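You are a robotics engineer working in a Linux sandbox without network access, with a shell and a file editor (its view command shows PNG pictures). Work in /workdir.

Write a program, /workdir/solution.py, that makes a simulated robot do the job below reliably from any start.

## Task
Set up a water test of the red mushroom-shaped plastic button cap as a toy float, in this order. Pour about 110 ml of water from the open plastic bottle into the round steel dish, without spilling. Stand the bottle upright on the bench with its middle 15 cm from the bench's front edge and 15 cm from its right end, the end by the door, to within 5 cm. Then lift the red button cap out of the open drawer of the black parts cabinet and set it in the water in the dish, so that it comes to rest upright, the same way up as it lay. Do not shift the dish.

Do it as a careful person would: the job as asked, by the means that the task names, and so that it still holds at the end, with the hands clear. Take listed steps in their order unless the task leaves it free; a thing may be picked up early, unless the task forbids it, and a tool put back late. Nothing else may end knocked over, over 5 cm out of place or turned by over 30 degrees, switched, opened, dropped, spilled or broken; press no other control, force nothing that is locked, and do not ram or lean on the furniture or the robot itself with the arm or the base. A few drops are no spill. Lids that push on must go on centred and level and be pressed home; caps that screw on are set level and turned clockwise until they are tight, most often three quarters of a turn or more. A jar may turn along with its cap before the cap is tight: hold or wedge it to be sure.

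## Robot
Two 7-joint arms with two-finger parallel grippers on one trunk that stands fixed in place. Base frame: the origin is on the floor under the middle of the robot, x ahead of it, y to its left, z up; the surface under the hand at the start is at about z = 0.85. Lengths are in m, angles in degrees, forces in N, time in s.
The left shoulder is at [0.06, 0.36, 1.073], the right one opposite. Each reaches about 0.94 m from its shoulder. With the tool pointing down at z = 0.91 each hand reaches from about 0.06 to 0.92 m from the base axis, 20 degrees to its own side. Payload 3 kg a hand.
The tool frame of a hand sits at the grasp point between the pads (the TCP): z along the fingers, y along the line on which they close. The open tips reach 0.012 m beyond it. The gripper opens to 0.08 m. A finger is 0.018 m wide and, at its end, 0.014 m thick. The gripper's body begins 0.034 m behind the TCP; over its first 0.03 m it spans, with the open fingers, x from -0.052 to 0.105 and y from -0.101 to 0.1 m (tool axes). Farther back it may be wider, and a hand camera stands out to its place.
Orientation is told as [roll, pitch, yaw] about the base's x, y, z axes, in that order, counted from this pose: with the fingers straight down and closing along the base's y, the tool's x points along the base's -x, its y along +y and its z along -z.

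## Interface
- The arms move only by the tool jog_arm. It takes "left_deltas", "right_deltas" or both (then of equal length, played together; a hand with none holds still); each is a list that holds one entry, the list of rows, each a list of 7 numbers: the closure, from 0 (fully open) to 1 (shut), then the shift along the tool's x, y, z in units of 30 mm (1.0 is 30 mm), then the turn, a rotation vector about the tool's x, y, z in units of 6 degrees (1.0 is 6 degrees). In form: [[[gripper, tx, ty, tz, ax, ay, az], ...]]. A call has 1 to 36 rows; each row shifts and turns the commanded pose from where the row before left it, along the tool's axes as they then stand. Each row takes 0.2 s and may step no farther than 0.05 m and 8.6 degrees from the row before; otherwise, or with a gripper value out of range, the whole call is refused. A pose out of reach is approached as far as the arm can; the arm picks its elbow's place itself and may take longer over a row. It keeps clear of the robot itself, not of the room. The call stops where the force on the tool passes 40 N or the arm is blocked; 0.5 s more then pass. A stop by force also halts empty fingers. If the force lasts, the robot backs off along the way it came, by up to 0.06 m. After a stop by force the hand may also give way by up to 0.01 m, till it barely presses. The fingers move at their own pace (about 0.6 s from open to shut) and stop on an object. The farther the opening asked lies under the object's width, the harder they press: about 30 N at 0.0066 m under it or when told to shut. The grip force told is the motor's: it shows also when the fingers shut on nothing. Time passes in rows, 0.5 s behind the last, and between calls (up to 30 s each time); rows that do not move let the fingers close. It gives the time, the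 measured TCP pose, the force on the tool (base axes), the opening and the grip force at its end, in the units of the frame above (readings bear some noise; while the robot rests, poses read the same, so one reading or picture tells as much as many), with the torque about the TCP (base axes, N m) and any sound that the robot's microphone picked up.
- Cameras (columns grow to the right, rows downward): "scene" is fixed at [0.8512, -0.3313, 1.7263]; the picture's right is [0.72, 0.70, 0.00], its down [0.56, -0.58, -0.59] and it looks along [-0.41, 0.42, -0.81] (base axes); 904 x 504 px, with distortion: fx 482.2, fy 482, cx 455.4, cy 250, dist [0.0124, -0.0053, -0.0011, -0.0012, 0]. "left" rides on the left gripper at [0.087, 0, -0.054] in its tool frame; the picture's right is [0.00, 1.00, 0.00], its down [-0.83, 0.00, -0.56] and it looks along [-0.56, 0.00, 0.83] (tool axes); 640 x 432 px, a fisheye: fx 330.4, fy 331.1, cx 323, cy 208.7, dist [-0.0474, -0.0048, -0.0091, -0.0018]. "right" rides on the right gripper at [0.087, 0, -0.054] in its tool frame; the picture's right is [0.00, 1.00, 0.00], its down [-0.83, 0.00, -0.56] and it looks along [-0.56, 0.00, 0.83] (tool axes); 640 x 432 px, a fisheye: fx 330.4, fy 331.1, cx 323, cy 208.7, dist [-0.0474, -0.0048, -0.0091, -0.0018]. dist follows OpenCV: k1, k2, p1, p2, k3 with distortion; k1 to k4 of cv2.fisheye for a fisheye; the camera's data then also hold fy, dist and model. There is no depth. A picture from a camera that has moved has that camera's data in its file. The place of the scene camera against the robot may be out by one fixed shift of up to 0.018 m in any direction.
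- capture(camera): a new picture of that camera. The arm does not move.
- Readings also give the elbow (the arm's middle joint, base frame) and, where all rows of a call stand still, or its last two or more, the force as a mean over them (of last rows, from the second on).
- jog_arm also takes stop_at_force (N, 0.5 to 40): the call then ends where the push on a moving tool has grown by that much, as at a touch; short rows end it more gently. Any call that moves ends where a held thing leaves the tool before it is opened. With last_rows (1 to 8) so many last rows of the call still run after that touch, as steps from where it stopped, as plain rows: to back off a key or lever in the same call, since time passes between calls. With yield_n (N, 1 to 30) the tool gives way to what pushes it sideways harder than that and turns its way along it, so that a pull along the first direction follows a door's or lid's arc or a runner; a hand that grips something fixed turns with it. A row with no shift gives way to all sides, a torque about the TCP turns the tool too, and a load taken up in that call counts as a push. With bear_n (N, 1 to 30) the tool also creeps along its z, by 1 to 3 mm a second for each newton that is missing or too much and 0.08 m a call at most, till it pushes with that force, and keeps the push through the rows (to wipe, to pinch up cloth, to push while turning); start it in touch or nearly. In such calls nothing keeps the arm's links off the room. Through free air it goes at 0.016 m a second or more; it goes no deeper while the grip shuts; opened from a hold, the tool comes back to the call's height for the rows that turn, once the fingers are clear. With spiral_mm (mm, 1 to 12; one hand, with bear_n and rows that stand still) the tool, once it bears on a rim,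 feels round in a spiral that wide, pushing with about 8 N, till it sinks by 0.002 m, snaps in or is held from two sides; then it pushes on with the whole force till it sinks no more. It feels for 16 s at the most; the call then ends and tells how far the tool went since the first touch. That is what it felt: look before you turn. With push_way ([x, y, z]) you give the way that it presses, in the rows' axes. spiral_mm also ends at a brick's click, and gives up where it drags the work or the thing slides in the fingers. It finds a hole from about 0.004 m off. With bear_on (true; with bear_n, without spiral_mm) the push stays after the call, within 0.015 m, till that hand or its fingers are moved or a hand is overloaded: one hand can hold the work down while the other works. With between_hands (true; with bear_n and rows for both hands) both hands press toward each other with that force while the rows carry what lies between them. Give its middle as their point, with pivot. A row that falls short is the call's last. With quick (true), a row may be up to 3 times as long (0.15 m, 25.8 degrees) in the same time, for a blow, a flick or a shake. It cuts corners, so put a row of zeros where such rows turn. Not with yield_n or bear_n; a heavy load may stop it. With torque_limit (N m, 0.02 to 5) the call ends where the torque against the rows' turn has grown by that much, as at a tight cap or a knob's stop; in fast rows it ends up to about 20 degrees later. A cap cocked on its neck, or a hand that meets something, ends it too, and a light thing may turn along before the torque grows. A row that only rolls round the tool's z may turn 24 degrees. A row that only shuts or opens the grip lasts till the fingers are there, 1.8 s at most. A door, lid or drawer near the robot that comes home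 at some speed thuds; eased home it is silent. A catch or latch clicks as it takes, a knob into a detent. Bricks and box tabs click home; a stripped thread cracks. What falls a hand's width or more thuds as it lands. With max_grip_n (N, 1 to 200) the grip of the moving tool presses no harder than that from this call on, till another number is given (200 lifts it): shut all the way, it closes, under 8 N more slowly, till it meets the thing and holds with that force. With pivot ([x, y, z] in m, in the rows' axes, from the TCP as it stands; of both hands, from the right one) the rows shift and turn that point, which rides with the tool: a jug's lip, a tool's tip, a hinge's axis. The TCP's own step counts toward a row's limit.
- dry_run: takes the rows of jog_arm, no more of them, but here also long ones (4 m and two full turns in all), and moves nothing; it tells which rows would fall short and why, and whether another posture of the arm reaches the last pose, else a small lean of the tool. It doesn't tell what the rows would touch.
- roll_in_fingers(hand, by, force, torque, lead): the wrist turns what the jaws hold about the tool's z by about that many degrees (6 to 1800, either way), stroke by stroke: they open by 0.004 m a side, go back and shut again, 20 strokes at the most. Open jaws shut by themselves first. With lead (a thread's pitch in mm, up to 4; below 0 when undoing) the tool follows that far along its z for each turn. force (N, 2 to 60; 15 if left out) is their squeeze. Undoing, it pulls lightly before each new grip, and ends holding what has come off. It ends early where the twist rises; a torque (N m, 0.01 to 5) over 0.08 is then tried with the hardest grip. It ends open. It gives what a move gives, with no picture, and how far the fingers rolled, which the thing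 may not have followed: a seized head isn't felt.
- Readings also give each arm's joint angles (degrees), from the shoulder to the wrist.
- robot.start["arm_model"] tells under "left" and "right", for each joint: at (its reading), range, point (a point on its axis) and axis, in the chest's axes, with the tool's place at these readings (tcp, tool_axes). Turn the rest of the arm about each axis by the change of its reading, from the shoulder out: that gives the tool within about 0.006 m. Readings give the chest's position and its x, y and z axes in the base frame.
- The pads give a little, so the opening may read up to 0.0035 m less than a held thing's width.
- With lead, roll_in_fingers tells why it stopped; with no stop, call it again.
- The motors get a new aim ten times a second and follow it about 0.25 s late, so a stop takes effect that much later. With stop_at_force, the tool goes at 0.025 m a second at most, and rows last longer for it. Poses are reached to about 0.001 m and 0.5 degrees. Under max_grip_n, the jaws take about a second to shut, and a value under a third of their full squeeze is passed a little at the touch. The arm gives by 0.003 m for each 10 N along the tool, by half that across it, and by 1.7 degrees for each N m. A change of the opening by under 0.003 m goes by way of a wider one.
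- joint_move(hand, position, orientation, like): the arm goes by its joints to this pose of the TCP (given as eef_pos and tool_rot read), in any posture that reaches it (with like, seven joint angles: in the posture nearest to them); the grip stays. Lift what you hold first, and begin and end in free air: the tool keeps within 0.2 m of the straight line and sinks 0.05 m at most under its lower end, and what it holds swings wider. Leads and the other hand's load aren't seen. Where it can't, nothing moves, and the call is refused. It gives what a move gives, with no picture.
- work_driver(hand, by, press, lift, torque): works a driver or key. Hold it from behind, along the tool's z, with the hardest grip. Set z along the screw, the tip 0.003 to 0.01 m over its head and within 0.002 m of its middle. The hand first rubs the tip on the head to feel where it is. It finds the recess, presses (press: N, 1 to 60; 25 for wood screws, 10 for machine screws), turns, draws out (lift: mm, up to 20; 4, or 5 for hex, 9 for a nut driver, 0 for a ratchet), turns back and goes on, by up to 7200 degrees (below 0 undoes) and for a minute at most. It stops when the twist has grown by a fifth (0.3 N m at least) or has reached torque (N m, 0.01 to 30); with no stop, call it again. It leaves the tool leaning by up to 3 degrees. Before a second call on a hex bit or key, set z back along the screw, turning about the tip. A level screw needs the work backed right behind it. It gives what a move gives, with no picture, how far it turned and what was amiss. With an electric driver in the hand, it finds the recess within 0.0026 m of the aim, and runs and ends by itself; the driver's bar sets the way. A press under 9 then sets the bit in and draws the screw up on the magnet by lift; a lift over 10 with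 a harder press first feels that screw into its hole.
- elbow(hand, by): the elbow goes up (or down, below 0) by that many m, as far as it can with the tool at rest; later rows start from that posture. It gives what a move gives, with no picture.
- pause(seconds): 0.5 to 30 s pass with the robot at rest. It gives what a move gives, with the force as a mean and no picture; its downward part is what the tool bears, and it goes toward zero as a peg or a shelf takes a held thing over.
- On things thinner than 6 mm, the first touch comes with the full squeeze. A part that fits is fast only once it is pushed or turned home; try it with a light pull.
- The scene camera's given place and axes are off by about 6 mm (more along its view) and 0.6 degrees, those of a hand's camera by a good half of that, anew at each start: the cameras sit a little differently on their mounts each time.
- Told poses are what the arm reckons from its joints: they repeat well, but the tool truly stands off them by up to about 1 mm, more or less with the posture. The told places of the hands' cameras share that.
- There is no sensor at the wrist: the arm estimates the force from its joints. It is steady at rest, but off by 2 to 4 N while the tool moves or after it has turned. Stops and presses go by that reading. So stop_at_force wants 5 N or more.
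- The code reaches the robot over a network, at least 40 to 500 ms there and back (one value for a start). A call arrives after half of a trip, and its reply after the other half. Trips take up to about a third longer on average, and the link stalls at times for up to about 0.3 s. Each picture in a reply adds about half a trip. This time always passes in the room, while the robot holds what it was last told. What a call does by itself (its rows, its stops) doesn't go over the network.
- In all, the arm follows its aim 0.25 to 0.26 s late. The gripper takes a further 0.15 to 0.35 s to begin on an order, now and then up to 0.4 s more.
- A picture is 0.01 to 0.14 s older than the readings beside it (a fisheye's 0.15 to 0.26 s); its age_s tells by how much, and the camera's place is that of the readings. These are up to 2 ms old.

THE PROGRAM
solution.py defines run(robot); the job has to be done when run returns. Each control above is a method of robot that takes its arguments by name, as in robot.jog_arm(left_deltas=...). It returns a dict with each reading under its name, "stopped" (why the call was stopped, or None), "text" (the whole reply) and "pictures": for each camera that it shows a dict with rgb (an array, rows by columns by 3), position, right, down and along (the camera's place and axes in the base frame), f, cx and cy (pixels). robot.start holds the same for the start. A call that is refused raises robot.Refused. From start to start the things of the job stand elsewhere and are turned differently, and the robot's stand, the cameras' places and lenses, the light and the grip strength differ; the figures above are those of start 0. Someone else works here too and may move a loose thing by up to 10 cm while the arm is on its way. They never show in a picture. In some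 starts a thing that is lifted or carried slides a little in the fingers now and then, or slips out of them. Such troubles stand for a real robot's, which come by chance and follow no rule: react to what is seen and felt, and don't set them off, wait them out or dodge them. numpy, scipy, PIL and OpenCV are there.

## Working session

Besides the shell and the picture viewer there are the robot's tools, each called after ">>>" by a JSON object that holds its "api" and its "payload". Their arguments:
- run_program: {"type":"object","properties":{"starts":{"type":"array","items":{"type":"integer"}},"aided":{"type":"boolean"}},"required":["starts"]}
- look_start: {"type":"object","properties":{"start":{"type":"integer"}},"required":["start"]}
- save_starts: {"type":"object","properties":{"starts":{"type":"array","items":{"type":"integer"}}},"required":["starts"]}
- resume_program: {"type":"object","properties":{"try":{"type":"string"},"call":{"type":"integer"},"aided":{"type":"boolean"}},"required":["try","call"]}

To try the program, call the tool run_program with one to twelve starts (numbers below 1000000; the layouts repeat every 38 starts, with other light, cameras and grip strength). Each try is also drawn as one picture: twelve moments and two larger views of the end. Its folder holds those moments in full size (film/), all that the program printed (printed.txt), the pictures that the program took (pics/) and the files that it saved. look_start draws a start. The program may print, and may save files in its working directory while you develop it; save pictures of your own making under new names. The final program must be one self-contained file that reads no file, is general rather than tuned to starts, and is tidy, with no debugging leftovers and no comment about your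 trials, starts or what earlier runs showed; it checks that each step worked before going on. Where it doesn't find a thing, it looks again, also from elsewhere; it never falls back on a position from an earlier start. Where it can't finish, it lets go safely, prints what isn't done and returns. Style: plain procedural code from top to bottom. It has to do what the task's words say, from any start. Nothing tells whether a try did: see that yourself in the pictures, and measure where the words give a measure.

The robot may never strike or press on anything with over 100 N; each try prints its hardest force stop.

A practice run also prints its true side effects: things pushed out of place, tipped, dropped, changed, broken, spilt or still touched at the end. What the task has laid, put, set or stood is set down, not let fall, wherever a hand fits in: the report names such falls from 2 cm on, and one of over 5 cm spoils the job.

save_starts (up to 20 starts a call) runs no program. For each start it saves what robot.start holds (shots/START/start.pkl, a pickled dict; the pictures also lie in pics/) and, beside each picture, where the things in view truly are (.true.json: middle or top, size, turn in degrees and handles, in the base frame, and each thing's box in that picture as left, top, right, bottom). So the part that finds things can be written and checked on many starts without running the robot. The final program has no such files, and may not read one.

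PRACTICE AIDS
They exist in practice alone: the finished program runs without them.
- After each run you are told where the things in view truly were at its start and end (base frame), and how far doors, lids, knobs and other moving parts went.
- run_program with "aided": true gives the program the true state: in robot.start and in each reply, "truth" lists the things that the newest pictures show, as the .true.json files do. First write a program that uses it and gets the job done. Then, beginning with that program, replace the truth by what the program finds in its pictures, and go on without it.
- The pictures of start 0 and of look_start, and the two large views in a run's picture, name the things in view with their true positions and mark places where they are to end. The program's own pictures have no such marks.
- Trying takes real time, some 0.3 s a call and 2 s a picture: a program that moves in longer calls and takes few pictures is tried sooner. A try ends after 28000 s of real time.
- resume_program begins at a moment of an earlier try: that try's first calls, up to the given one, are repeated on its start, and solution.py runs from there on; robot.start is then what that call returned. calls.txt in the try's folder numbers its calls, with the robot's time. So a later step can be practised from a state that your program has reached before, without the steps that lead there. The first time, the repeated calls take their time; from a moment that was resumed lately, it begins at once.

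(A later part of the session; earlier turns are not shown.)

```bash
cd /workdir && ls && wc -l src/* && cat src/a_head.py src/b_geom.py
```

```text
dev
dm
layouts.json
lg
mk
mont.py
pics
runs
shots
show.py
solution.py
src
src_v010
start0
tab.py
tmp
wl
   94 src/a_head.py
  203 src/b_geom.py
  138 src/c_motion.py
  195 src/d_vision.py
   29 src/dev.py
   92 src/e_find.py
  207 src/f_bottle.py
  171 src/g_cap.py
   58 src/h_run.py
 1187 total
"""Pour water into the dish, stand the bottle by the bench's corner, float the button cap.

A pose is [x, y, z, heading, dip]: the TCP, the compass direction in which the fingers
lean and their angle under the level (degrees), with the camera on top. Headings are not
wrapped, so they also tell which way round the wrist is wound.
"""
import cv2
import numpy as np
from scipy import ndimage
from scipy.optimize import least_squares
from scipy.spatial.transform import Rotation

UP = np.array([0.0, 0.0, 1.0])
LEVEL = np.eye(3)
HANDS = ("left", "right")
SIDE = {"left": 1.0, "right": -1.0}
OTHER = {"left": "right", "right": "left"}

# The job.
POUR_ML = 110.0
GOAL_FROM_EDGES = 0.15
BENCH_Z = 0.85
SAFE_Z = BENCH_Z + 0.25
CARRY_Z = BENCH_Z + 0.07
ATTEMPTS = 8

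# Shapes of the things (m).
BOTTLE_RADIUS = 0.029
BOTTLE_HEIGHT = 0.158
MOUTH_RADIUS = 0.013
RING_RADIUS = 0.016
RING_HEIGHT = 0.141
WATERLINE_RADIUS = 0.0278
BOTTLE_ML_PER_M = 2510.0
DISH_RADIUS = 0.0516
DISH_HEIGHT = 0.0347
DISH_FLOOR = 0.0035
DISH_ML_PER_M = 6500.0
LID_HEIGHT = 0.016
CAP_RADIUS = 0.019
CAP_RIM_HEIGHT = 0.011
STEM_RADIUS = 0.011
DRAWER_HEIGHT = 0.06

# Corners of the cabinet, of its open drawer and of the equipment beside it, from the cap in that drawer.
FURNITURE = {"cabinet": np.array([[0.06, -0.075, -0.06], [0.3, 0.43, 0.34]]),
             "drawer": np.array([[-0.058, -0.06, -0.06], [0.07, 0.06, 0.008]]),
             "equipment": np.array([[-0.36, 0.49, -0.06], [0.3, 1.5, 0.02]])}

# What stays in the bottle (ml) when it is held at a tilt (degrees).
KEPT_ML = (30.0, 70.0, 96.0, 128.0, 200.0, 250.0)
KEPT_AT_TILT = (98.7, 92.8, 89.7, 86.5, 79.0, 73.7)

# The circle by which each thing is known (the bottle's blue ring, the rims of the dish and the cap):
# the shade in which it shows, the share of it that must show, its size, and its height over the bench.
CIRCLES = {
    "bottle": dict(shade="blue", share=0.5, radius=RING_RADIUS, rounding=0.0012,
                   height=RING_HEIGHT, height_doubt=0.001, size_weight=0.3),
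    "dish": dict(shade="grey", share=0.5, radius=DISH_RADIUS, rounding=0.0,
                 height=DISH_HEIGHT, height_doubt=0.0005, size_weight=1.0),
    "cap": dict(shade="red", share=0.7, radius=CAP_RADIUS, rounding=0.003,
                height=DRAWER_HEIGHT, height_doubt=0.002, size_weight=0.1),
}

# The hand's camera, and how far it may sit off its told place (m, radians).
CAMERA_PLACE = np.array([0.087, 0.0, -0.054])
CAMERA_SIGHT = np.array([-0.56, 0.0, 0.828])
FIELD_OF_VIEW = np.radians(60)
MOUNT_DOUBT = np.array([0.003, 0.003, 0.006, 0.007, 0.007, 0.007])

# Balls (x, y, z, radius) that cover the hand, and one finger from its pad outward, in tool axes.
HAND_BALLS = np.array(
    [[0, y, -0.055, 0.023] for y in (-0.08, -0.04, 0, 0.04, 0.08)]
    + [[0, y, -0.085, 0.028] for y in (-0.075, -0.035, 0.035, 0.075)]
    + [[0, y, -0.125, 0.028] for y in (-0.062, 0.062)]
    + [[-0.036, 0, -0.074, 0.02], [-0.036, 0, -0.094, 0.02], [0.087, 0, -0.054, 0.02], [0.06, 0, -0.08, 0.015],
       [0, 0, -0.14, 0.045], [0, 0, -0.19, 0.047], [0, 0, -0.235, 0.05]])
FINGER_BALLS = np.array([[0, 0.008, 0.003, 0.012], [0, 0.02, -0.02, 0.016]])
FULL_OPENING = 0.08
WRIST_TO_TCP = 0.207
WRIST_REACH = 0.75

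# Balls (back from the wrist, aside, radius) that cover the forearm.
FOREARM_BALLS = [(0.0, 0.0, 0.056), (0.0, 0.08, 0.054), (0.07, 0.08, 0.05), (0.14, 0.05, 0.055),
                 (0.2, 0.01, 0.062), (0.26, 0.0, 0.06), (0.32, 0.0, 0.065), (0.384, 0.0, 0.065)]

# How the bottle is held: height of the grasp, dip of the fingers, its axis beyond the TCP.
GRASP_HEIGHT = 0.08
GRASP_DIP = 10.0
GRASP_DEPTH = 0.003

# How the cap is taken: an opening that fits the drawer, and the TCP's height for an upturned stem.
CAP_OPENING = 0.047
STEM_GRASP_HEIGHT = 0.026


class Setback(Exception):
    """A step of the job did not work."""


# ---------------------------------------------------------------- geometry

def unit(v):
    return v / np.linalg.norm(v, axis=-1, keepdims=True)


def compass(heading):
    a = np.radians(heading)
    return np.stack([np.cos(a), np.sin(a), np.zeros_like(a)], -1)


def pitched(angle):
    return Rotation.from_euler("y", angle, degrees=True).as_matrix()


def tool_axes(pose):
    """Rotation matrices (columns x, y, z) of one pose or of an array of poses."""
    ahead = compass(pose[..., 3])
    dip = np.radians(pose[..., 4])[..., None]
    x = np.sin(dip) * ahead + np.cos(dip) * UP
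    z = np.cos(dip) * ahead - np.sin(dip) * UP
    return np.stack([x, np.cross(z, x), z], -1)


def pose_with(tool_point, place, heading, dip):
    """The pose that brings a point given in tool axes to a place."""
    pose = np.array([*place, heading, dip], float)
    pose[:3] -= tool_axes(pose) @ tool_point
    return pose


def view_pose(target, distance, heading, dip):
    return pose_with(CAMERA_PLACE + distance * CAMERA_SIGHT, target, heading, dip)


def shifted(pose, shift):
    return pose + np.r_[shift, 0.0, 0.0]


def raised(pose, z):
    return shifted(pose, max(0.0, z - pose[2]) * UP)


def apart(a, b):
    """The distance of two places as seen from above."""
    return np.linalg.norm(a[:2] - b[:2])


def on_bench(place):
    return np.r_[place[:2], BENCH_Z]


# ---------------------------------------------------------------- planning

def arm_model(start, hand):
    told = start["arm_model"][hand]
    chest, axes = np.array(start["chest position"]), np.array(start["chest axes"])
    return dict(at=np.array(told["at"]), range=np.array(told["range"]),
                point=np.array(told["point"]) @ axes + chest,
                axis=unit(np.array(told["axis"]) @ axes),
                tcp=np.array(told["tcp"]) @ axes + chest,
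                tool=Rotation.from_matrix((np.array(told["tool_axes"]) @ axes).T).as_matrix())


def forward(arm, joints):
    """TCP, tool axes, joint points and joint axes for each row of joint angles."""
    turn = np.tile(np.eye(3), (len(joints), 1, 1))
    shift = np.zeros((len(joints), 3))
    points, axes = [], []
    for i, (point, axis) in enumerate(zip(arm["point"], arm["axis"])):
        points.append(turn @ point + shift)
        axes.append(turn @ axis)
        change = np.outer(joints[:, i] - arm["at"][i], axis)
        turn = turn @ Rotation.from_rotvec(change, degrees=True).as_matrix()
        shift = points[-1] - turn @ point
    return turn @ arm["tcp"] + shift, turn @ arm["tool"], np.stack(points, 1), np.stack(axes, 1)


def step_joints(arm, joints, poses):
    """The nearest joint angles that reach the poses, the distance left, and how far from singular they are."""
    wanted = tool_axes(poses)
    for _ in range(4):
        tcp, tool, points, axes = forward(arm, joints)
        twist = Rotation.from_matrix(wanted @ tool.transpose(0, 2, 1)).as_rotvec()
        error = np.hstack([poses[:, :3] - tcp, 0.3 * twist])
        rates = np.concatenate([np.cross(axes, tcp[:, None] - points), 0.3 * axes], 2)
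        square = rates.transpose(0, 2, 1) @ rates + 5e-5 * np.eye(6)
        change = np.degrees(rates @ np.linalg.solve(square, error[..., None]))[..., 0]
        joints = np.clip(joints + np.clip(change, -15, 15), *arm["range"].T)
    return joints, np.linalg.norm(error, axis=1), np.linalg.svd(rates, compute_uv=False)[:, -1]


def arm_balls(arm, joints, tool_balls):
    """Centres and radii of balls that cover the tool, then the wrist, the forearm and the elbow."""
    tcp, tool, points, axes = forward(arm, joints)
    elbow, wrist = points[:, 3], points[:, 4]
    forearm = axes[:, 4] * np.sign(axes[0, 4] @ (wrist - elbow)[0])
    links = [((wrist + points[:, 6]) / 2, 0.05)]
    links += [(wrist - back * forearm + aside * axes[:, 5], radius) for back, aside, radius in FOREARM_BALLS]
    links += [(elbow + aside * axes[:, 3], 0.068) for aside in (-0.055, 0.055)]
    on_tool = tcp[:, None] + tool_balls[:, :3] @ tool.transpose(0, 2, 1)
    return (np.concatenate([on_tool, np.stack([centre for centre, _ in links], 1)], 1),
            np.r_[tool_balls[:, 3], [radius for _, radius in links]])


def gap_to_post(points, top, radius):
    beside = np.linalg.norm(points[..., :2] - top[:2], axis=-1) - radius
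    return np.hypot(np.maximum(beside, 0), np.maximum(points[..., 2] - top[2], 0))


def gap_to_box(points, low, high):
    return np.linalg.norm(np.maximum(np.maximum(low - points, points - high), 0), axis=-1)


def clearance(job, hand, joints, load, ignore):
    """Least distance of the arm and its load from the room, for each row of joints."""
    finger = FINGER_BALLS + [0, job["reply"][hand + "_opening"] / 2, 0, 0]
    tool_balls = np.vstack([load, finger, finger * [1, -1, 1, 1], HAND_BALLS])
    centres, radii = arm_balls(job["arm"][hand], joints, tool_balls)
    other = job["arm"][OTHER[hand]]
    others, other_radii = arm_balls(other, joint_angles(job, OTHER[hand])[None], HAND_BALLS)
    gap = (np.linalg.norm(centres[:, :, None] - others[0], axis=-1) - other_radii).min(2) - 0.03
    gap = np.minimum(gap, gap_to_post(centres, other["point"][0] + 0.1 * UP, 0.15))
    if "bottle" in job["at"] and "bottle" not in ignore and job["held"] != "bottle":
        mouth = job["at"]["bottle"]["centre"] + (BOTTLE_HEIGHT - RING_HEIGHT) * UP
        gap = np.minimum(gap, gap_to_post(centres, mouth, BOTTLE_RADIUS))
    tool, body = slice(len(tool_balls)), slice(len(tool_balls) - len(HAND_BALLS), None)
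    shoulder = job["arm"][hand]["point"][0]
    gap[:, tool] = np.minimum(gap[:, tool], gap_to_post(centres[:, tool], shoulder + 0.2 * UP, 0.13))
    gap[:, body] = np.minimum(gap[:, body], centres[:, body, 2] - BENCH_Z - LID_HEIGHT)
    if "dish" in job["at"] and "dish" not in ignore:
        gap = np.minimum(gap, gap_to_post(centres, job["at"]["dish"]["centre"], DISH_RADIUS))
    for name, corners in FURNITURE.items():
        if job["drawer"] is not None and name not in ignore:
            gap = np.minimum(gap, gap_to_box(centres, *(job["drawer"] + corners)))
    return (gap - radii).min(1)


def rate_paths(job, hand, paths, load, ignore):
    """How safely the arm can follow each path: over 0 it can, at 1 it has room to spare.

    ignore maps a thing's name to the legs, counted from the end, on which the hand may come close to it.
    """
    arm, paths = job["arm"][hand], np.array(paths)
    joints = np.tile(joint_angles(job, hand), (len(paths), 1))
    here = np.tile(job["pose"][hand], (len(paths), 1))
    worst = np.ones(paths.shape[:2])
    for leg in range(paths.shape[1]):
        way = paths[:, leg] - here
        near = [name for name, legs in ignore.items() if leg - paths.shape[1] in legs]
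        steps = int(max(np.abs(way[:, :3]).max() / 0.025, np.abs(way[:, 3:]).max() / 6)) + 1
        for share in np.arange(1, steps + 1) / steps:
            joints, miss, freedom = step_joints(arm, joints, here + share * way)
            slack = np.minimum(joints - arm["range"][:, 0], arm["range"][:, 1] - joints).min(1)
            room = clearance(job, hand, joints, np.reshape(load, (-1, 4)), near)
            worst[:, leg] = np.min([worst[:, leg], (slack - 2) / 15, 1.2 - miss / 0.002,
                                    (140 - np.abs(joints[:, 2])) / 80, freedom / 0.07, room / 0.025], axis=0)
        here = paths[:, leg]
    return worst.min(1), worst.mean(1)


def best_path(job, hand, paths, load=(), ignore=None, costs=0.0, enough=0.7):
    """The detour, if one is needed, that leads to the safest of the paths, and that path."""
    here, side = job["pose"][hand], SIDE[hand]
    turning = np.abs(np.array(paths)[:, 0, 3] - here[3])
    best, choice = -np.inf, None
    for hub, lowest in ((None, 0.0), (0.12, 0.0), (0.36, 0.0), (0.2, SAFE_Z)):
        detours = [[] for _ in paths]
        for detour, path in zip(detours, paths if hub else []):
            z = max(here[2], path[0][2], lowest)
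            detour += [np.array([0.45, side * hub, z, side * np.clip(side * end[3], 20, 220),
                                 end[4] if job["held"] else 75.0]) for end in (here, path[0])]
            if lowest:
                detour[:] = [raised(here, z), *detour, raised(path[0], z)]
        routes = [detour + list(path) for detour, path in zip(detours, paths)]
        worst, mean = rate_paths(job, hand, routes, load, ignore or {})
        merit = worst + 0.3 * mean - turning / 2000 - np.asarray(costs) - 0.05 * len(detours[0])
        k = np.argmax(np.where(worst > 0.1, merit, -np.inf))
        if worst[k] > 0.1 and merit[k] > best:
            best, choice = merit[k], (detours[k], list(paths[k]))
            job["rating"] = worst[k]  # DEV
            if worst[k] >= enough:
                break
    if choice is None:
        job["unfit"] = hand
        raise Setback(f"the {hand} arm has no safe way to go")
    dev("  plan", hand, round(job["rating"], 2), len(choice[0]), choice[1][-1].round(3))  # DEV
    return choice


def headings(hand):
    """The headings that the wrist of a hand can be wound to."""
    return SIDE[hand] * np.arange(-120.0, 291.0, 10.0)


def joint_angles(job, hand):
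    return np.array(job["reply"][hand + "_joint angles"], float)
```

```bash
cd /workdir && cat src/c_motion.py src/d_vision.py
```

```text
# ---------------------------------------------------------------- moving

def measured(job, hand):
    """The TCP and the tool's axes as the arm reads them."""
    turn = Rotation.from_euler("xyz", job["reply"][hand + "_tool_rot"], degrees=True)
    return np.array(job["reply"][hand + "_eef_pos"]), turn.as_matrix() @ np.diag([-1.0, 1.0, -1.0])


def measured_pose(job, hand, near_heading):
    tcp, axes = measured(job, hand)
    heading = np.degrees(np.arctan2(axes[0, 1], -axes[1, 1]))
    heading += 360 * np.round((near_heading - heading) / 360)
    return np.r_[tcp, heading, np.degrees(np.arctan2(-axes[2, 2], axes[2, 0]))]


def jog(job, hand, poses, **options):
    """One call that takes the hand through the poses, a row each; gives why it stopped, if it did."""
    tcp, axes = measured(job, hand)
    rows = []
    for pose in poses:
        turn = Rotation.from_matrix(axes.T @ tool_axes(pose)).as_rotvec(degrees=True)
        turn *= 8.5 / max(np.linalg.norm(turn), 8.5)
        rows.append([job["closure"][hand], *((pose[:3] - tcp) @ axes / 0.03).tolist(), *(turn / 6).tolist()])
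        tcp, axes = pose[:3], axes @ Rotation.from_rotvec(turn, degrees=True).as_matrix()
    job["reply"] = job["robot"].jog_arm(**{hand + "_deltas": [rows]}, **options)
    tcp, axes = measured(job, hand)
    misses = [np.linalg.norm(p[:3] - tcp) + 0.1 * np.linalg.norm(tool_axes(p) - axes) for p in poses]
    job["pose"][hand] = measured_pose(job, hand, poses[int(np.argmin(misses))][3])
    dev_jog(job, hand, poses)  # DEV
    if job["held"] and job["reply"][job["holder"] + "_opening"] < job["width"] - 0.012:
        lost, job["held"] = job["held"], None
        expect(job, lost, np.r_[tcp[:2], resting_z(job, lost, tcp)])
        raise Setback(f"the {lost} slipped out of the fingers")
    return job["reply"]["stopped"] or (misses[-1] > 0.012 and "the arm fell short") or None


def eased(start, end, rows):
    share = np.arange(1, rows + 1) / rows
    return list(start + np.multiply.outer(share * share * (3 - 2 * share), end - start))


def try_move(job, hand, path, pace=1.0, **options):
    """Go from pose to pose, easing in and out; gives why it stopped, if it did."""
    calls, here = [[]], job["pose"][hand]
    for pose in path:
        way = pose - here
        rows = 1.5 * max(np.linalg.norm(way[:3]) / 0.045, np.linalg.norm(way[3:]) / 8.0) / pace
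        parts = int(rows // 34) + 1
        for part in range(parts):
            poses = eased(here + way * part / parts, here + way * (part + 1) / parts, int(rows / parts) + 2)
            if len(calls[-1]) + len(poses) > 36:
                calls.append([])
            calls[-1] += poses
        here = pose
    for poses in calls:
        stopped = poses and jog(job, hand, poses, **options)
        if stopped:
            return stopped
    return None


def move(job, hand, path, pace=1.0, **options):
    stopped = try_move(job, hand, path, pace, **options)
    if stopped:
        raise Setback(f"the {hand} arm was stopped ({stopped})")


def screw(job, hand, roll, advance):
    """Roll the hand about its fingers and move it along them; gives why it stopped, if it did."""
    row = [job["closure"][hand], 0.0, 0.0, advance / 0.03 / 15, 0.0, 0.0, float(roll) / 6 / 15]
    job["reply"] = job["robot"].jog_arm(**{hand + "_deltas": [[row] * 15]})
    job["pose"][hand][:3] = measured(job, hand)[0]
    dev_jog(job, hand, [job["pose"][hand]])  # DEV
    return job["reply"]["stopped"]


def set_opening(job, hand, opening, rows=3, **options):
    """Open or shut the fingers in place; gives the opening that they came to."""
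    job["closure"][hand] = float(np.clip(1 - opening / FULL_OPENING, 0, 1))
    jog(job, hand, [job["pose"][hand]] * rows, **options)
    return job["reply"][hand + "_opening"]


def go(job, hand, paths, pace=1.0, **planning):
    """Go to the first pose of the safest of the paths; gives that path."""
    detour, path = best_path(job, hand, paths, **planning)
    move(job, hand, detour + path[:1], pace)
    return path


def feel_to(job, hand, pose, slack):
    """Go slowly to a pose, stopping at a touch; tells whether the hand came within slack of it."""
    for force in (6, 9):
        try_move(job, hand, [pose], 0.3, stop_at_force=force)
        if np.linalg.norm(job["pose"][hand][:3] - pose[:3]) < slack:
            return True
    return False


def grip(job, hand, thing, width, force):
    opening = set_opening(job, hand, 0.0, rows=8, max_grip_n=force)
    if abs(opening - width) > 0.006:
        raise Setback(f"the fingers missed the {thing}")
    job.update(held=thing, holder=hand, width=opening)


def release(job, hand, opening):
    job["held"] = None
    set_opening(job, hand, opening, rows=5)


def high_above(job, hand, pose):
    """The pose raised into free air, and drawn toward the shoulder as far as the arm's reach demands."""
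    pose = raised(pose, SAFE_Z)
    wrist = pose[:3] - WRIST_TO_TCP * tool_axes(pose)[:, 2] - job["arm"][hand]["point"][0]
    return shifted(pose, min(0.0, WRIST_REACH - np.linalg.norm(wrist)) * unit(wrist * [1, 1, 0]))


def go_home(job, hand, heading):
    """Bring the empty hand high before its shoulder, and there put the arm into its easiest posture."""
    here, side = high_above(job, hand, job["pose"][hand]), SIDE[hand]
    home = [0.58, 0.2 * side, SAFE_Z + 0.08]
    move(job, hand, [here, np.r_[home, side * np.clip(side * here[3], 30, 220), 90.0]])
    job["reply"] = job["robot"].joint_move(hand=hand, position=home, orientation=[0.0, 0.0, heading % 360 - 180],
                                           like=[17.0, 0.0, 0.0, 103.0, 0.0, 77.0, side * heading - 163])
    job["pose"][hand] = measured_pose(job, hand, heading)
    dev_jog(job, hand, [np.r_[home, heading, 90]])  # DEV


def use_hand(job, hand):
    """Put the other arm out of the way."""
    other, side = OTHER[hand], -SIDE[hand]
    if job["hand"] == other:
        go_home(job, other, 180 * side)
        move(job, other, [np.array([0.3, 0.7 * side, SAFE_Z + 0.1, 210 * side, 90.0])])
    job["hand"] = hand


# ---------------------------------------------------------------- pictures

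def make_view(picture, hand, mount):
    """A picture's camera, and its shades of colour on a scale of logarithms."""
    red, green, blue = cv2.split(np.log(cv2.GaussianBlur(np.asarray(picture["rgb"], np.float32), (0, 0), 0.8) + 10))
    grey = (red + green + blue) / 3
    return dict(hand=hand, mount=mount, place=np.array(picture["position"], float),
                axes=np.array([picture[way] for way in ("right", "down", "along")], float),
                focal=np.array([picture["f"], picture["fy"]]), middle=np.array([picture["cx"], picture["cy"]]),
                lens=[*picture["dist"][3::-1], 1.0],
                grey=grey, pale=blue, blue=blue - red - 0.5 * grey, tint=blue + green - 2 * red,
                red=red - green - 0.7 * np.abs(cv2.GaussianBlur(green - blue, (0, 0), 1.5)))


def take_view(job, hand):
    reply = job["robot"].capture(camera=hand)
    dev_pic(job, hand, reply)  # DEV
    return make_view(reply["pictures"][hand], hand, job["mount"][hand])


def project(view, points):
    """The pixels at which points show through the fisheye; far outside the picture where they do not."""
    axes = Rotation.from_rotvec(view["mount"][3:]).as_matrix().T @ view["axes"]
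    local = (points - view["place"] - view["mount"][:3] @ view["axes"]) @ axes.T
    off_axis = np.hypot(local[..., :1], local[..., 1:2]) + 1e-9
    angle = np.arctan2(off_axis, local[..., 2:])
    pixels = local[..., :2] * (angle * np.polyval(view["lens"], angle ** 2) / off_axis) * view["focal"]
    return np.where(angle < FIELD_OF_VIEW, pixels + view["middle"], -1000.0)


def sample(image, pixels):
    """The image at a table of pixels; NaN outside of it."""
    return cv2.remap(image, pixels.astype(np.float32), None, cv2.INTER_LINEAR, borderValue=np.nan)


def flatten(view, shade, origin, size, axes=LEVEL):
    """The picture laid on a plane, one cell for each millimetre from the origin on."""
    cells = np.moveaxis(np.indices(size), 0, -1)
    return sample(view[shade], project(view, origin + cells @ axes[:, :2].T / 1000))


def likeness(view, thing, origin, size, axes=LEVEL):
    """For each cell of a plane, the share of the thing's circle that shows around it."""
    radius = 1000 * CIRCLES[thing]["radius"]
    pad = int(radius) + 6
    flat = flatten(view, CIRCLES[thing]["shade"], origin - axes[:, :2].sum(1) * pad / 1000, np.add(size, 2 * pad), axes)
    flat = cv2.GaussianBlur(flat, (0, 0), 0.7)
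    slope = np.nan_to_num(cv2.Sobel(flat, -1, 0, 1) + 1j * cv2.Sobel(flat, -1, 1, 0)) / 8
    grain = slope ** 2 / (np.abs(slope) ** 2 + 0.03 ** 2)

    def beside(image, angle, outward):
        i, j = pad + np.rint((radius + outward) * np.array([np.cos(angle), np.sin(angle)])).astype(int)
        return image[i:i + size[0], j:j + size[1]]

    angles = np.radians(np.arange(0, 360, 10))
    total = np.zeros(size, np.float32)
    for a in angles:
        if thing == "bottle":
            shows = np.tanh((beside(flat, a, -1.5) - np.maximum(beside(flat, a, -6), beside(flat, a, 3))) / 0.1)
        elif thing == "cap":
            shows = np.tanh((beside(flat, a, -3) - np.maximum(beside(flat, a, 3), 0.15)) / 0.25)
        else:
            shows = (beside(grain, a, 0) * np.exp(-2j * a)).real
        total += np.nan_to_num(shows)
    return total / len(angles)


def search(view, thing, middle, span, axes=LEVEL):
    """The share of the thing's circle that shows, and its centre, at the best place within span of middle."""
    size = np.rint(2000 * np.array(span[:2])).astype(int) + 1
    finds = []
    for height in np.linspace(-span[2], span[2], 2 * min(int(np.ceil(span[2] / 0.0015)), 14) + 1):
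        origin = middle + axes @ [-span[0], -span[1], height]
        shares = likeness(view, thing, origin, size, axes)
        broad = ndimage.gaussian_filter(shares, 1.0)
        i, j = np.unravel_index(np.argmax(broad), size)
        finds.append((broad[i, j], shares[i, j], origin + axes @ [i, j, 0] / 1000))
    return max(finds, key=lambda find: find[0])[1:]


def misfit(outline, view, centre):
    """How far, in m, each point of a traced outline lies outside of the circle round centre."""
    pixels = outline["pixels"] - project(view, centre + outline["rim"])
    return (pixels * outline["outward"]).sum(1) * outline["pixel_size"]


def trace(view, thing, centre, axes, sway):
    """Fit the thing's circle to the edges near it; gives the outline, with its centre and its pitch.

    The circle may be pitched about the second of the axes by some sway degrees.
    """
    shape, guess, doubt = CIRCLES[thing], np.r_[centre, 0.0], np.array([0.01, 0.01, 0.01, sway])
    circle = (shape["radius"] - shape["rounding"]) * compass(np.arange(0.0, 360.0, 4.0))
    pixel_size = np.linalg.norm(centre + circle @ axes.T - view["place"], axis=1) / view["focal"][0]
    scatter = 0.5 * pixel_size + 0.0001

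    def placed(outline, change):
        *place, pitch = guess + change * doubt
        return dict(outline, centre=np.array(place), pitch=pitch, rim=circle @ (axes @ pitched(pitch)).T)

    def errors(outline):
        return misfit(outline, view, outline["centre"]) / scatter

    change = np.zeros(4)
    outline = placed(dict(view=view, pixel_size=pixel_size), change)
    for reach in 1 + np.array([0.003, 0.0015, 0.001]) / pixel_size.mean():
        pixels = project(view, outline["centre"] + outline["rim"])
        outward = unit((np.roll(pixels, -1, 0) - np.roll(pixels, 1, 0))[:, ::-1] * [-1, 1] + 1e-9)
        steps, step = np.linspace(-reach, reach, 81, retstep=True)
        across = steps + (shape["rounding"] / pixel_size)[:, None]
        profile = sample(view[shape["shade"]], pixels[:, None] + across[..., None] * outward[:, None])
        fall = -ndimage.gaussian_filter(profile, (0.6, 0.6 / step), (0, 1), mode=("wrap", "nearest")) / step
        fall = np.nan_to_num(np.abs(fall) if thing == "dish" else fall)
        best = fall.argmax(1)
        clear = (fall.max(1) > 0.008) & (best > 2) & (best < len(steps) - 3)
        outline.update(pixels=pixels + steps[best, None] * outward, outward=outward * clear[:, None])
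        change = least_squares(lambda c: np.r_[errors(placed(outline, c)), c], change, loss="cauchy", x_scale=0.1).x
        outline = placed(outline, change)
    fits = clear & (np.abs(errors(outline)) < 2)
    return dict(outline, outward=outward * fits[:, None], share=fits.mean())


def spot(view, thing, middle, span, axes=LEVEL, sway=0.0):
    """The outline of the thing within span of middle, or None if it does not show there."""
    share, centre = search(view, thing, middle, span, axes)
    outline = trace(view, thing, centre, axes, sway) if share > CIRCLES[thing]["share"] else None
    dev("  spot", thing, round(share, 2), outline and (round(outline["share"], 2), outline["centre"]))  # DEV
    return outline if outline and outline["share"] > 0.45 else None


def in_drawer(job, centre):
    return job["drawer"] is None or apart(centre, job["drawer"]) < 0.05


def resting_z(job, thing, centre):
    """How high the circle of a thing lies that rests at a place."""
    return BENCH_Z + (CAP_RIM_HEIGHT if thing == "cap" and not in_drawer(job, centre) else CIRCLES[thing]["height"])


def settle(job):
    """Fit how the hands' cameras sit on their mounts, and the places of the things, to all outlines."""
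    def errors(values):
        mounts = dict(zip(HANDS, values[:12].reshape(2, 6)))
        parts = [mount / MOUNT_DOUBT for mount in mounts.values()]
        for place, centre in zip(job["places"], values[12:].reshape(-1, 3)):
            shape = CIRCLES[place["thing"]]
            parts.append([(centre[2] - resting_z(job, place["thing"], place["centre"])) / shape["height_doubt"]])
            for outline in place["outlines"]:
                off = misfit(outline, dict(outline["view"], mount=mounts[outline["view"]["hand"]]), centre)
                swelling = off.mean() / outline["share"] * outline["outward"].any(1)
                parts.append((off - (1 - shape["size_weight"]) * swelling) / (0.001 + 2 * outline["pixel_size"]))
        return np.concatenate(parts)

    start = np.concatenate([job["mount"][hand] for hand in HANDS] + [place["centre"] for place in job["places"]])
    values = least_squares(errors, start, x_scale=0.001).x
    job["mount"] = dict(zip(HANDS, values[:12].reshape(2, 6)))
    for place, centre in zip(job["places"], values[12:].reshape(-1, 3)):
        place["centre"] = centre


def bench_edge(views, origin, size, axes):
    """How far along the first axis the last straight line lies at which the bench's plane turns paler."""
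    flat = np.hstack([flatten(view, "pale", origin, size, axes) for view in views])
    step = np.tanh((flat[8:] - flat[:-8]) / 0.25)
    straight = ndimage.uniform_filter1d(np.nan_to_num(step), 60, axis=1)
    strength = ndimage.maximum_filter1d(straight, 9, axis=0).sum(1) / (np.isfinite(step).sum(1) + 100)
    lines, count = ndimage.label(strength > 0.45)
    dev("  edge", count, strength[lines == count].max())  # DEV
    if not count:
        raise Setback("an edge of the bench was not found")
    return (np.flatnonzero(lines == count).mean() + 4) / 1000


def waterline(view, foot, axes, amounts):
    """How well a gleaming line with tinted water inside it shows in the held bottle for each amount (ml)."""
    ways = compass(np.arange(-112.0, 113.0, 2.0)) @ axes.T
    grey, tint = view["grey"], cv2.GaussianBlur(view["tint"], (0, 0), 1.5)
    shifts = 0.0004 * np.mgrid[-14:15, -5:6].reshape(2, -1).T

    def around(image, amount, outward):
        centres = foot + amount / BOTTLE_ML_PER_M * axes[:, 2] + shifts @ axes[:, :2].T
        pixels = project(view, centres[:, None] + (WATERLINE_RADIUS + outward) * ways)
        return cv2.blur(np.nan_to_num(sample(image, pixels)), (5, 1))

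    scores = []
    for amount in amounts:
        line = around(grey, amount, 0.0)
        gleam = sum(np.tanh((line - around(grey, amount, outward)) / 0.02) for outward in (-0.0007, 0.0007))
        tinted = around(tint, amount, -0.001) - around(tint, amount, 0.002)
        behind_ring = tinted < -0.15
        shows = np.where(behind_ring, 0.0, gleam + np.tanh(tinted / 0.05)).mean(1) / 3
        scores.append((shows - 0.03 * (np.linalg.norm(shifts, axis=1) / 0.002) ** 1.5).max())
    return np.array(scores)
```

```bash
cd /workdir && cat src/e_find.py src/f_bottle.py
```

```text
# ---------------------------------------------------------------- finding

def survey(job):
    """Look over the whole bench with both hands, from other places each time."""
    change = np.array([0.06, 0.07, -0.03, 25.0, 0.0]) * np.sin(job["surveys"] * np.array([2.0, 4.0, 1.0, 5.0, 0.0]))
    job["surveys"] += 1
    views = []
    for hand in HANDS:
        use_hand(job, hand)
        for pose in ([0.56, 0.2, BENCH_Z + 0.37, 180, 92], [0.48, 0.22, BENCH_Z + 0.43, 180, 62]):
            go(job, hand, [[(pose + change) * [1, SIDE[hand], 1, SIDE[hand], 1]]])
            views.append(take_view(job, hand))
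    return views


def expect(job, thing, centre):
    job["at"][thing] = dict(thing=thing, centre=centre, outlines=[])


def guess_place(job, views, thing):
    """Expect the thing where the pictures of a survey agree on it best."""
    origin, size = job["corner"] + CIRCLES[thing]["height"] * UP, (700, 820)
    votes = sum(ndimage.maximum_filter(likeness(view, thing, origin, size), 15).clip(0) ** 3 for view in views)
    votes = ndimage.gaussian_filter(votes, 3)
    places = origin + np.moveaxis(np.indices(size), 0, -1) @ LEVEL[:2] / 1000
    for missed in job["missed"][thing]:
        votes[np.linalg.norm((places - missed)[..., :2], axis=-1) < 0.04] *= 0.5
    expect(job, thing, places[np.unravel_index(np.argmax(votes), size)])
    dev("  guess", thing, job["at"][thing]["centre"], round(votes.max(), 2), round(votes[np.linalg.norm(places - job["at"][thing]["centre"], axis=-1) > 0.06].max(), 2))  # DEV


def look(job, hand, thing, span=0.13, same=0.006):
    """Find the thing in a new picture, near its last place; gives how far off it was, or None."""
    view, before = take_view(job, hand), job["at"][thing]["centre"]
    outlines = [spot(view, thing, before, (span, span, rise)) for rise in (0.0, 0.006)]
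    if not any(outlines):
        return None
    outline = max(filter(None, outlines), key=lambda found: found["share"])
    off = np.linalg.norm(project(view, before) - project(view, outline["centre"])) * outline["pixel_size"].mean()
    if off > same or apart(before, outline["centre"]) > 0.03 or not job["at"][thing]["outlines"]:
        expect(job, thing, outline["centre"])
        job["places"].append(job["at"][thing])
    job["at"][thing]["outlines"].append(outline)
    settle(job)
    dev("  look", thing, job["at"][thing]["centre"], "off", round(off, 4), "mount", (job["mount"][hand] * [1e3, 1e3, 1e3, 57, 57, 57]).round(1))  # DEV
    return apart(before, job["at"][thing]["centre"])


def find(job, hand, thing, distance, dip, seen_from=()):
    """Have a close look at the thing, from another side than the headings given; search if it is not there."""
    seen_from, turns = list(seen_from), headings(hand)
    for attempt in range(4):
        if attempt == 2:
            job["missed"][thing].append(job["at"][thing]["centre"])
            guess_place(job, survey(job), thing)
        use_hand(job, hand)
        costs = 0.5 * np.max([np.cos(np.radians(turns - turn)).clip(-0.5) for turn in seen_from] or [0], axis=0)
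        poses = [[view_pose(job["at"][thing]["centre"], distance, turn, dip)] for turn in turns]
        seen_from.append(go(job, hand, poses, costs=costs)[0][3])
        if look(job, hand, thing, same=0.018) is not None:
            return seen_from
    raise Setback(f"the {thing} was not found")


def ready_hand(job, hand):
    """Turn to this hand; the first time, look at the dish from three sides to learn how its camera sits."""
    use_hand(job, hand)
    if hand not in job["calibrated"]:
        seen_from = []
        for distance, dip in ((0.27, 56.0), (0.27, 56.0), (0.3, 30.0)):
            seen_from = find(job, hand, "dish", distance, dip, seen_from)
        job["calibrated"].add(hand)


def choose_hand(job, favoured):
    """Ready the favoured hand, or the other one if that has just failed to reach something."""
    hand = OTHER[favoured] if job["unfit"] == favoured else favoured
    ready_hand(job, hand)
    return hand


def find_things(job):
    views = survey(job)
    front = 0.05 + bench_edge(views, np.array([0.05, -0.2, BENCH_Z]), (500, 600), LEVEL)
    right = -0.7 + bench_edge(views, np.array([front + 0.02, -0.7, BENCH_Z]), (600, 400), LEVEL[:, [1, 0, 2]])
    job["corner"] = np.array([front, right, BENCH_Z])
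    for thing in CIRCLES:
        guess_place(job, views, thing)
    job["drawer"] = job["at"]["cap"]["centre"]
    dev("CORNER", job["corner"], job["drawer"] - job["corner"])  # DEV


# ---------------------------------------------------------------- the bottle

def bottle_axes(upright):
    """The axes of the held bottle in those of the tool, from the dip at which it is upright."""
    return tool_axes(np.array([0.0, 0.0, 0.0, 0.0, upright])).T


def bottle_point(job, ahead, height):
    """A point of the held bottle in tool axes."""
    return job["ring"] + bottle_axes(job["upright"]) @ [ahead, 0.0, height - RING_HEIGHT]


def bottle_balls(job):
    return [[*bottle_point(job, 0.0, height), BOTTLE_RADIUS] for height in (0.025, 0.06, 0.1, 0.135)]


def standing_poses(job, place, heading):
    """The hand round the bottle that stands at a place, then drawn back from it, then high above."""
    around = pose_with(bottle_point(job, 0.0, 0.0), on_bench(place), heading, job["upright"])
    back = shifted(around, -0.055 * compass(heading))
    return [around, back, raised(back, SAFE_Z)]


def take_bottle(job):
    hand = choose_hand(job, "right")
    job["upright"] = GRASP_DIP
    job["ring"] = bottle_axes(GRASP_DIP)[:, 2] * (RING_HEIGHT - GRASP_HEIGHT) + [0.0, 0.0, GRASP_DEPTH]
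    go_home(job, hand, 130.0 * SIDE[hand])
    find(job, hand, "bottle", 0.2, 50.0)
    paths = [standing_poses(job, job["at"]["bottle"]["centre"], turn)[::-1] for turn in headings(hand)]
    costs = ((SIDE[hand] * headings(hand) - 90) / 300) ** 2
    heading = go(job, hand, paths, ignore={"bottle": [-2, -1]}, costs=costs)[0][3]
    for stage, span in ((1, 0.13), (0, 0.03)):
        off = look(job, hand, "bottle", span)
        if off is None or off > 0.012:
            raise Setback("the bottle is not where it stood")
        pose = standing_poses(job, job["at"]["bottle"]["centre"], heading)[stage]
        if stage:
            move(job, hand, [pose], 0.6)
        elif not feel_to(job, hand, pose, 0.003):
            raise Setback("the hand met something on its way round the bottle")
    grip(job, hand, "bottle", 2 * BOTTLE_RADIUS, 35)
    move(job, hand, [shifted(pose, 0.07 * UP)], 0.3)


def see_held_bottle(job):
    """Note how the bottle now sits in the fingers; gives the picture, its foot and its axes."""
    view = take_view(job, job["holder"])
    tcp, tool = measured(job, job["holder"])
    ring = dict(share=0.0)
    for span, turned in ((0.012, 0.0), (0.035, 0.0), (0.035, 14.0), (0.035, 28.0), (0.035, -14.0)):
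        outline = spot(view, "bottle", tcp + tool @ job["ring"] - 0.5 * span * UP, (span, 0.008, span),
                       tool @ bottle_axes(job["upright"] + turned), sway=10.0)
        if outline and outline["share"] > ring["share"]:
            ring = dict(outline, turned=turned - outline["pitch"])
        if ring["share"] > 0.85:
            break
    if ring["share"] < 0.6:
        raise Setback("the bottle was not seen in the fingers")
    job["upright"] += ring["turned"]
    job["ring"], axes = (ring["centre"] - tcp) @ tool, tool @ bottle_axes(job["upright"])
    dev("  ring", (job["ring"] @ bottle_axes(job["upright"]) * 1000).round(1), round(ring["turned"], 1), round(job["upright"], 1))  # DEV
    return view, ring["centre"] - RING_HEIGHT * axes[:, 2], axes


def bottle_tilt(job):
    return job["pose"][job["holder"]][4] - job["upright"]


def well_held(job):
    beyond_pads, _, ring_over_pads = job["ring"] @ bottle_axes(job["upright"])
    return beyond_pads < 0.008 and ring_over_pads > 0.045 and -6 < job["upright"] - GRASP_DIP < 12


def put_bottle(job, place):
    """Stand the held bottle at a place, and see that it stands there."""
    hand = job["holder"]
    paths = [standing_poses(job, place, turn) for turn in headings(hand)]
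    paths = [[shifted(path[0], 0.07 * UP), *path] for path in paths]
    heading = go(job, hand, paths, 0.6, load=bottle_balls(job))[0][3]
    see_held_bottle(job)
    around = standing_poses(job, place, heading)[0]
    move(job, hand, [shifted(around, 0.02 * UP)], 0.4)
    for force in (5, 7):
        try_move(job, hand, [shifted(around, -0.006 * UP)], 0.07, stop_at_force=force)
        if job["pose"][hand][2] < around[2] + 0.004:
            break
    expect(job, "bottle", on_bench(place) + RING_HEIGHT * UP)
    release(job, hand, FULL_OPENING)
    move(job, hand, standing_poses(job, place, heading)[1:], 0.5)
    off = look(job, hand, "bottle")
    if off is None or off > 0.02:
        raise Setback("the bottle does not stand where it was set down")


def measure_water(job):
    """The ml in the held, upright bottle; where its waterline is faint, look from other places too."""
    amounts, scores = np.arange(*job["water"], 1.5), []
    here = job["pose"][job["holder"]]
    for rise, turn in ((0.0, 0.0), (0.01, 0.0), (0.04, -15.0), (0.08, 15.0)):
        move(job, job["holder"], [np.r_[here[:3] + rise * UP, here[3] + turn, job["upright"]]], 0.4)
        job["robot"].pause(seconds=1.5)
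        sight = see_held_bottle(job)
        if abs(bottle_tilt(job)) > 1.2:
            continue
        scores.append(waterline(*sight, amounts))
        score = ndimage.gaussian_filter1d(np.mean(scores, axis=0), 1.0)
        amount = amounts[np.argmax(score)]
        dev("WATER", amount, round(score.max(), 2), round(score[np.abs(amounts - amount) > 20].max(), 2))  # DEV
        if score.max() > 0.52 - 0.07 * len(scores):
            return amount
    raise Setback("the water in the bottle was not seen")


def tilt_for(kept):
    return np.interp(kept, KEPT_ML, KEPT_AT_TILT)


def pouring_pose(job, heading, tilt, aside=0.0):
    """The hand with the bottle's lip over the dish, as low as the bottle's foot allows."""
    foot_drop = BOTTLE_HEIGHT * np.cos(np.radians(tilt)) + (BOTTLE_RADIUS - MOUTH_RADIUS) * np.sin(np.radians(tilt))
    height = max(DISH_HEIGHT + 0.033, foot_drop + np.interp(tilt, [0, 40, 70], [0.07, 0.06, 0.033]))
    lip = on_bench(job["at"]["dish"]["centre"]) - 0.012 * compass(heading) + aside * compass(heading + 90)
    return pose_with(bottle_point(job, MOUTH_RADIUS, BOTTLE_HEIGHT), lip + height * UP, heading, job["upright"] + tilt)


def bring_to_dish(job):
    """Carry the bottle beside the dish, see where that stands, and go over it; gives the heading."""
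    hand = job["holder"]
    paths = [[pouring_pose(job, turn, tilt, aside) for tilt in (0, 40)]
             + [pouring_pose(job, turn, tilt) for tilt in (0, 30, 60, 78, 92, 60, 0)]
             for turn in headings(hand) for aside in (-0.1, 0.1)]
    path = go(job, hand, paths, 0.6, load=bottle_balls(job), ignore={"dish": range(-7, 0)})
    move(job, hand, path[1:2], 0.5)
    off = look(job, hand, "dish")
    if off is None or off > 0.015:
        move(job, hand, path[:1], 0.5)
        if off is None:
            put_bottle(job, job["at"]["bottle"]["centre"])
            find(job, hand, "dish", 0.3, 56.0)
        raise Setback("the dish is not where it stood")
    move(job, hand, [pouring_pose(job, path[0][3], 0.0)], 0.5)
    return path[0][3]


def tip_bottle(job, heading, first, last):
    """Tip the bottle slowly from the first tilt to the last, let it run out, and right it; gives the greatest dip.

    How a tipped bottle sits in the fingers shows less exactly; in doubt it is tipped too little.
    """
    def tip(tilts):
        stopped = jog(job, job["holder"], [pouring_pose(job, heading, tilt) for tilt in tilts])
        if stopped:
            raise Setback(f"the arm was stopped while pouring ({stopped})")

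    move(job, job["holder"], [pouring_pose(job, heading, 0.0)], 0.5)
    upright = job["upright"]
    try:
        tip(eased(0.0, 58.0, 20))
        view = see_held_bottle(job)[0]
        job["upright"] -= np.clip(job["upright"] - upright, -0.5, 2.0)
        dev("  under", search(view, "dish", job["at"]["dish"]["centre"], (0.01, 0.01, 0.0)))  # DEV
        if search(view, "dish", job["at"]["dish"]["centre"], (0.01, 0.01, 0.0))[0] < 0.3:
            raise Setback("the dish was not seen under the bottle's mouth")
        tip(eased(bottle_tilt(job), first, 14))
        tip(np.linspace(first, last, 30))
        tip([last] * 36)
        dev("TILT", last, bottle_tilt(job))  # DEV
        return job["pose"][job["holder"]][4]
    finally:
        if job["held"]:
            tip(eased(bottle_tilt(job), 0.0, 24))


def pour_water(job):
    """Pour most of what is lacking, see in the bottle how much that was, and so on."""
    if not job["held"]:
        take_bottle(job)
    water = measure_water(job)
    to_keep = job.setdefault("full", water) - POUR_ML
    heading = bring_to_dish(job)
    extra = 0.0
    for _ in range(ATTEMPTS):
        lacking = water - to_keep
        if lacking < 6:
            print(f"Poured {job['full'] - water:.0f} ml.")
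            return
        if not well_held(job):
            put_bottle(job, job["at"]["bottle"]["centre"])
            raise Setback("the bottle slid in the fingers and needs a new grip")
        aim, upright = to_keep + (0.3 * lacking if lacking > 50 else 0.0), job["upright"]
        job["water"] = (max(aim - 50, 30.0), water + 10)
        dip = tip_bottle(job, heading, tilt_for(water) + extra - 3, tilt_for(aim) + extra)
        water = measure_water(job)
        if abs(job["upright"] - upright) < 1.2:
            extra += np.clip(0.8 * (dip - job["upright"] - extra - tilt_for(water)), -2.0, 1.5)
    raise Setback(f"only {job['full'] - water:.0f} ml came out")


def stand_bottle(job):
    if not job["held"]:
        take_bottle(job)
    goal = job["corner"] + [GOAL_FROM_EDGES, GOAL_FROM_EDGES, 0.0]
    from_dish = goal - on_bench(job["at"]["dish"]["centre"])
    put_bottle(job, goal + unit(from_dish) * np.clip(0.11 - np.linalg.norm(from_dish), 0.0, 0.035))
```

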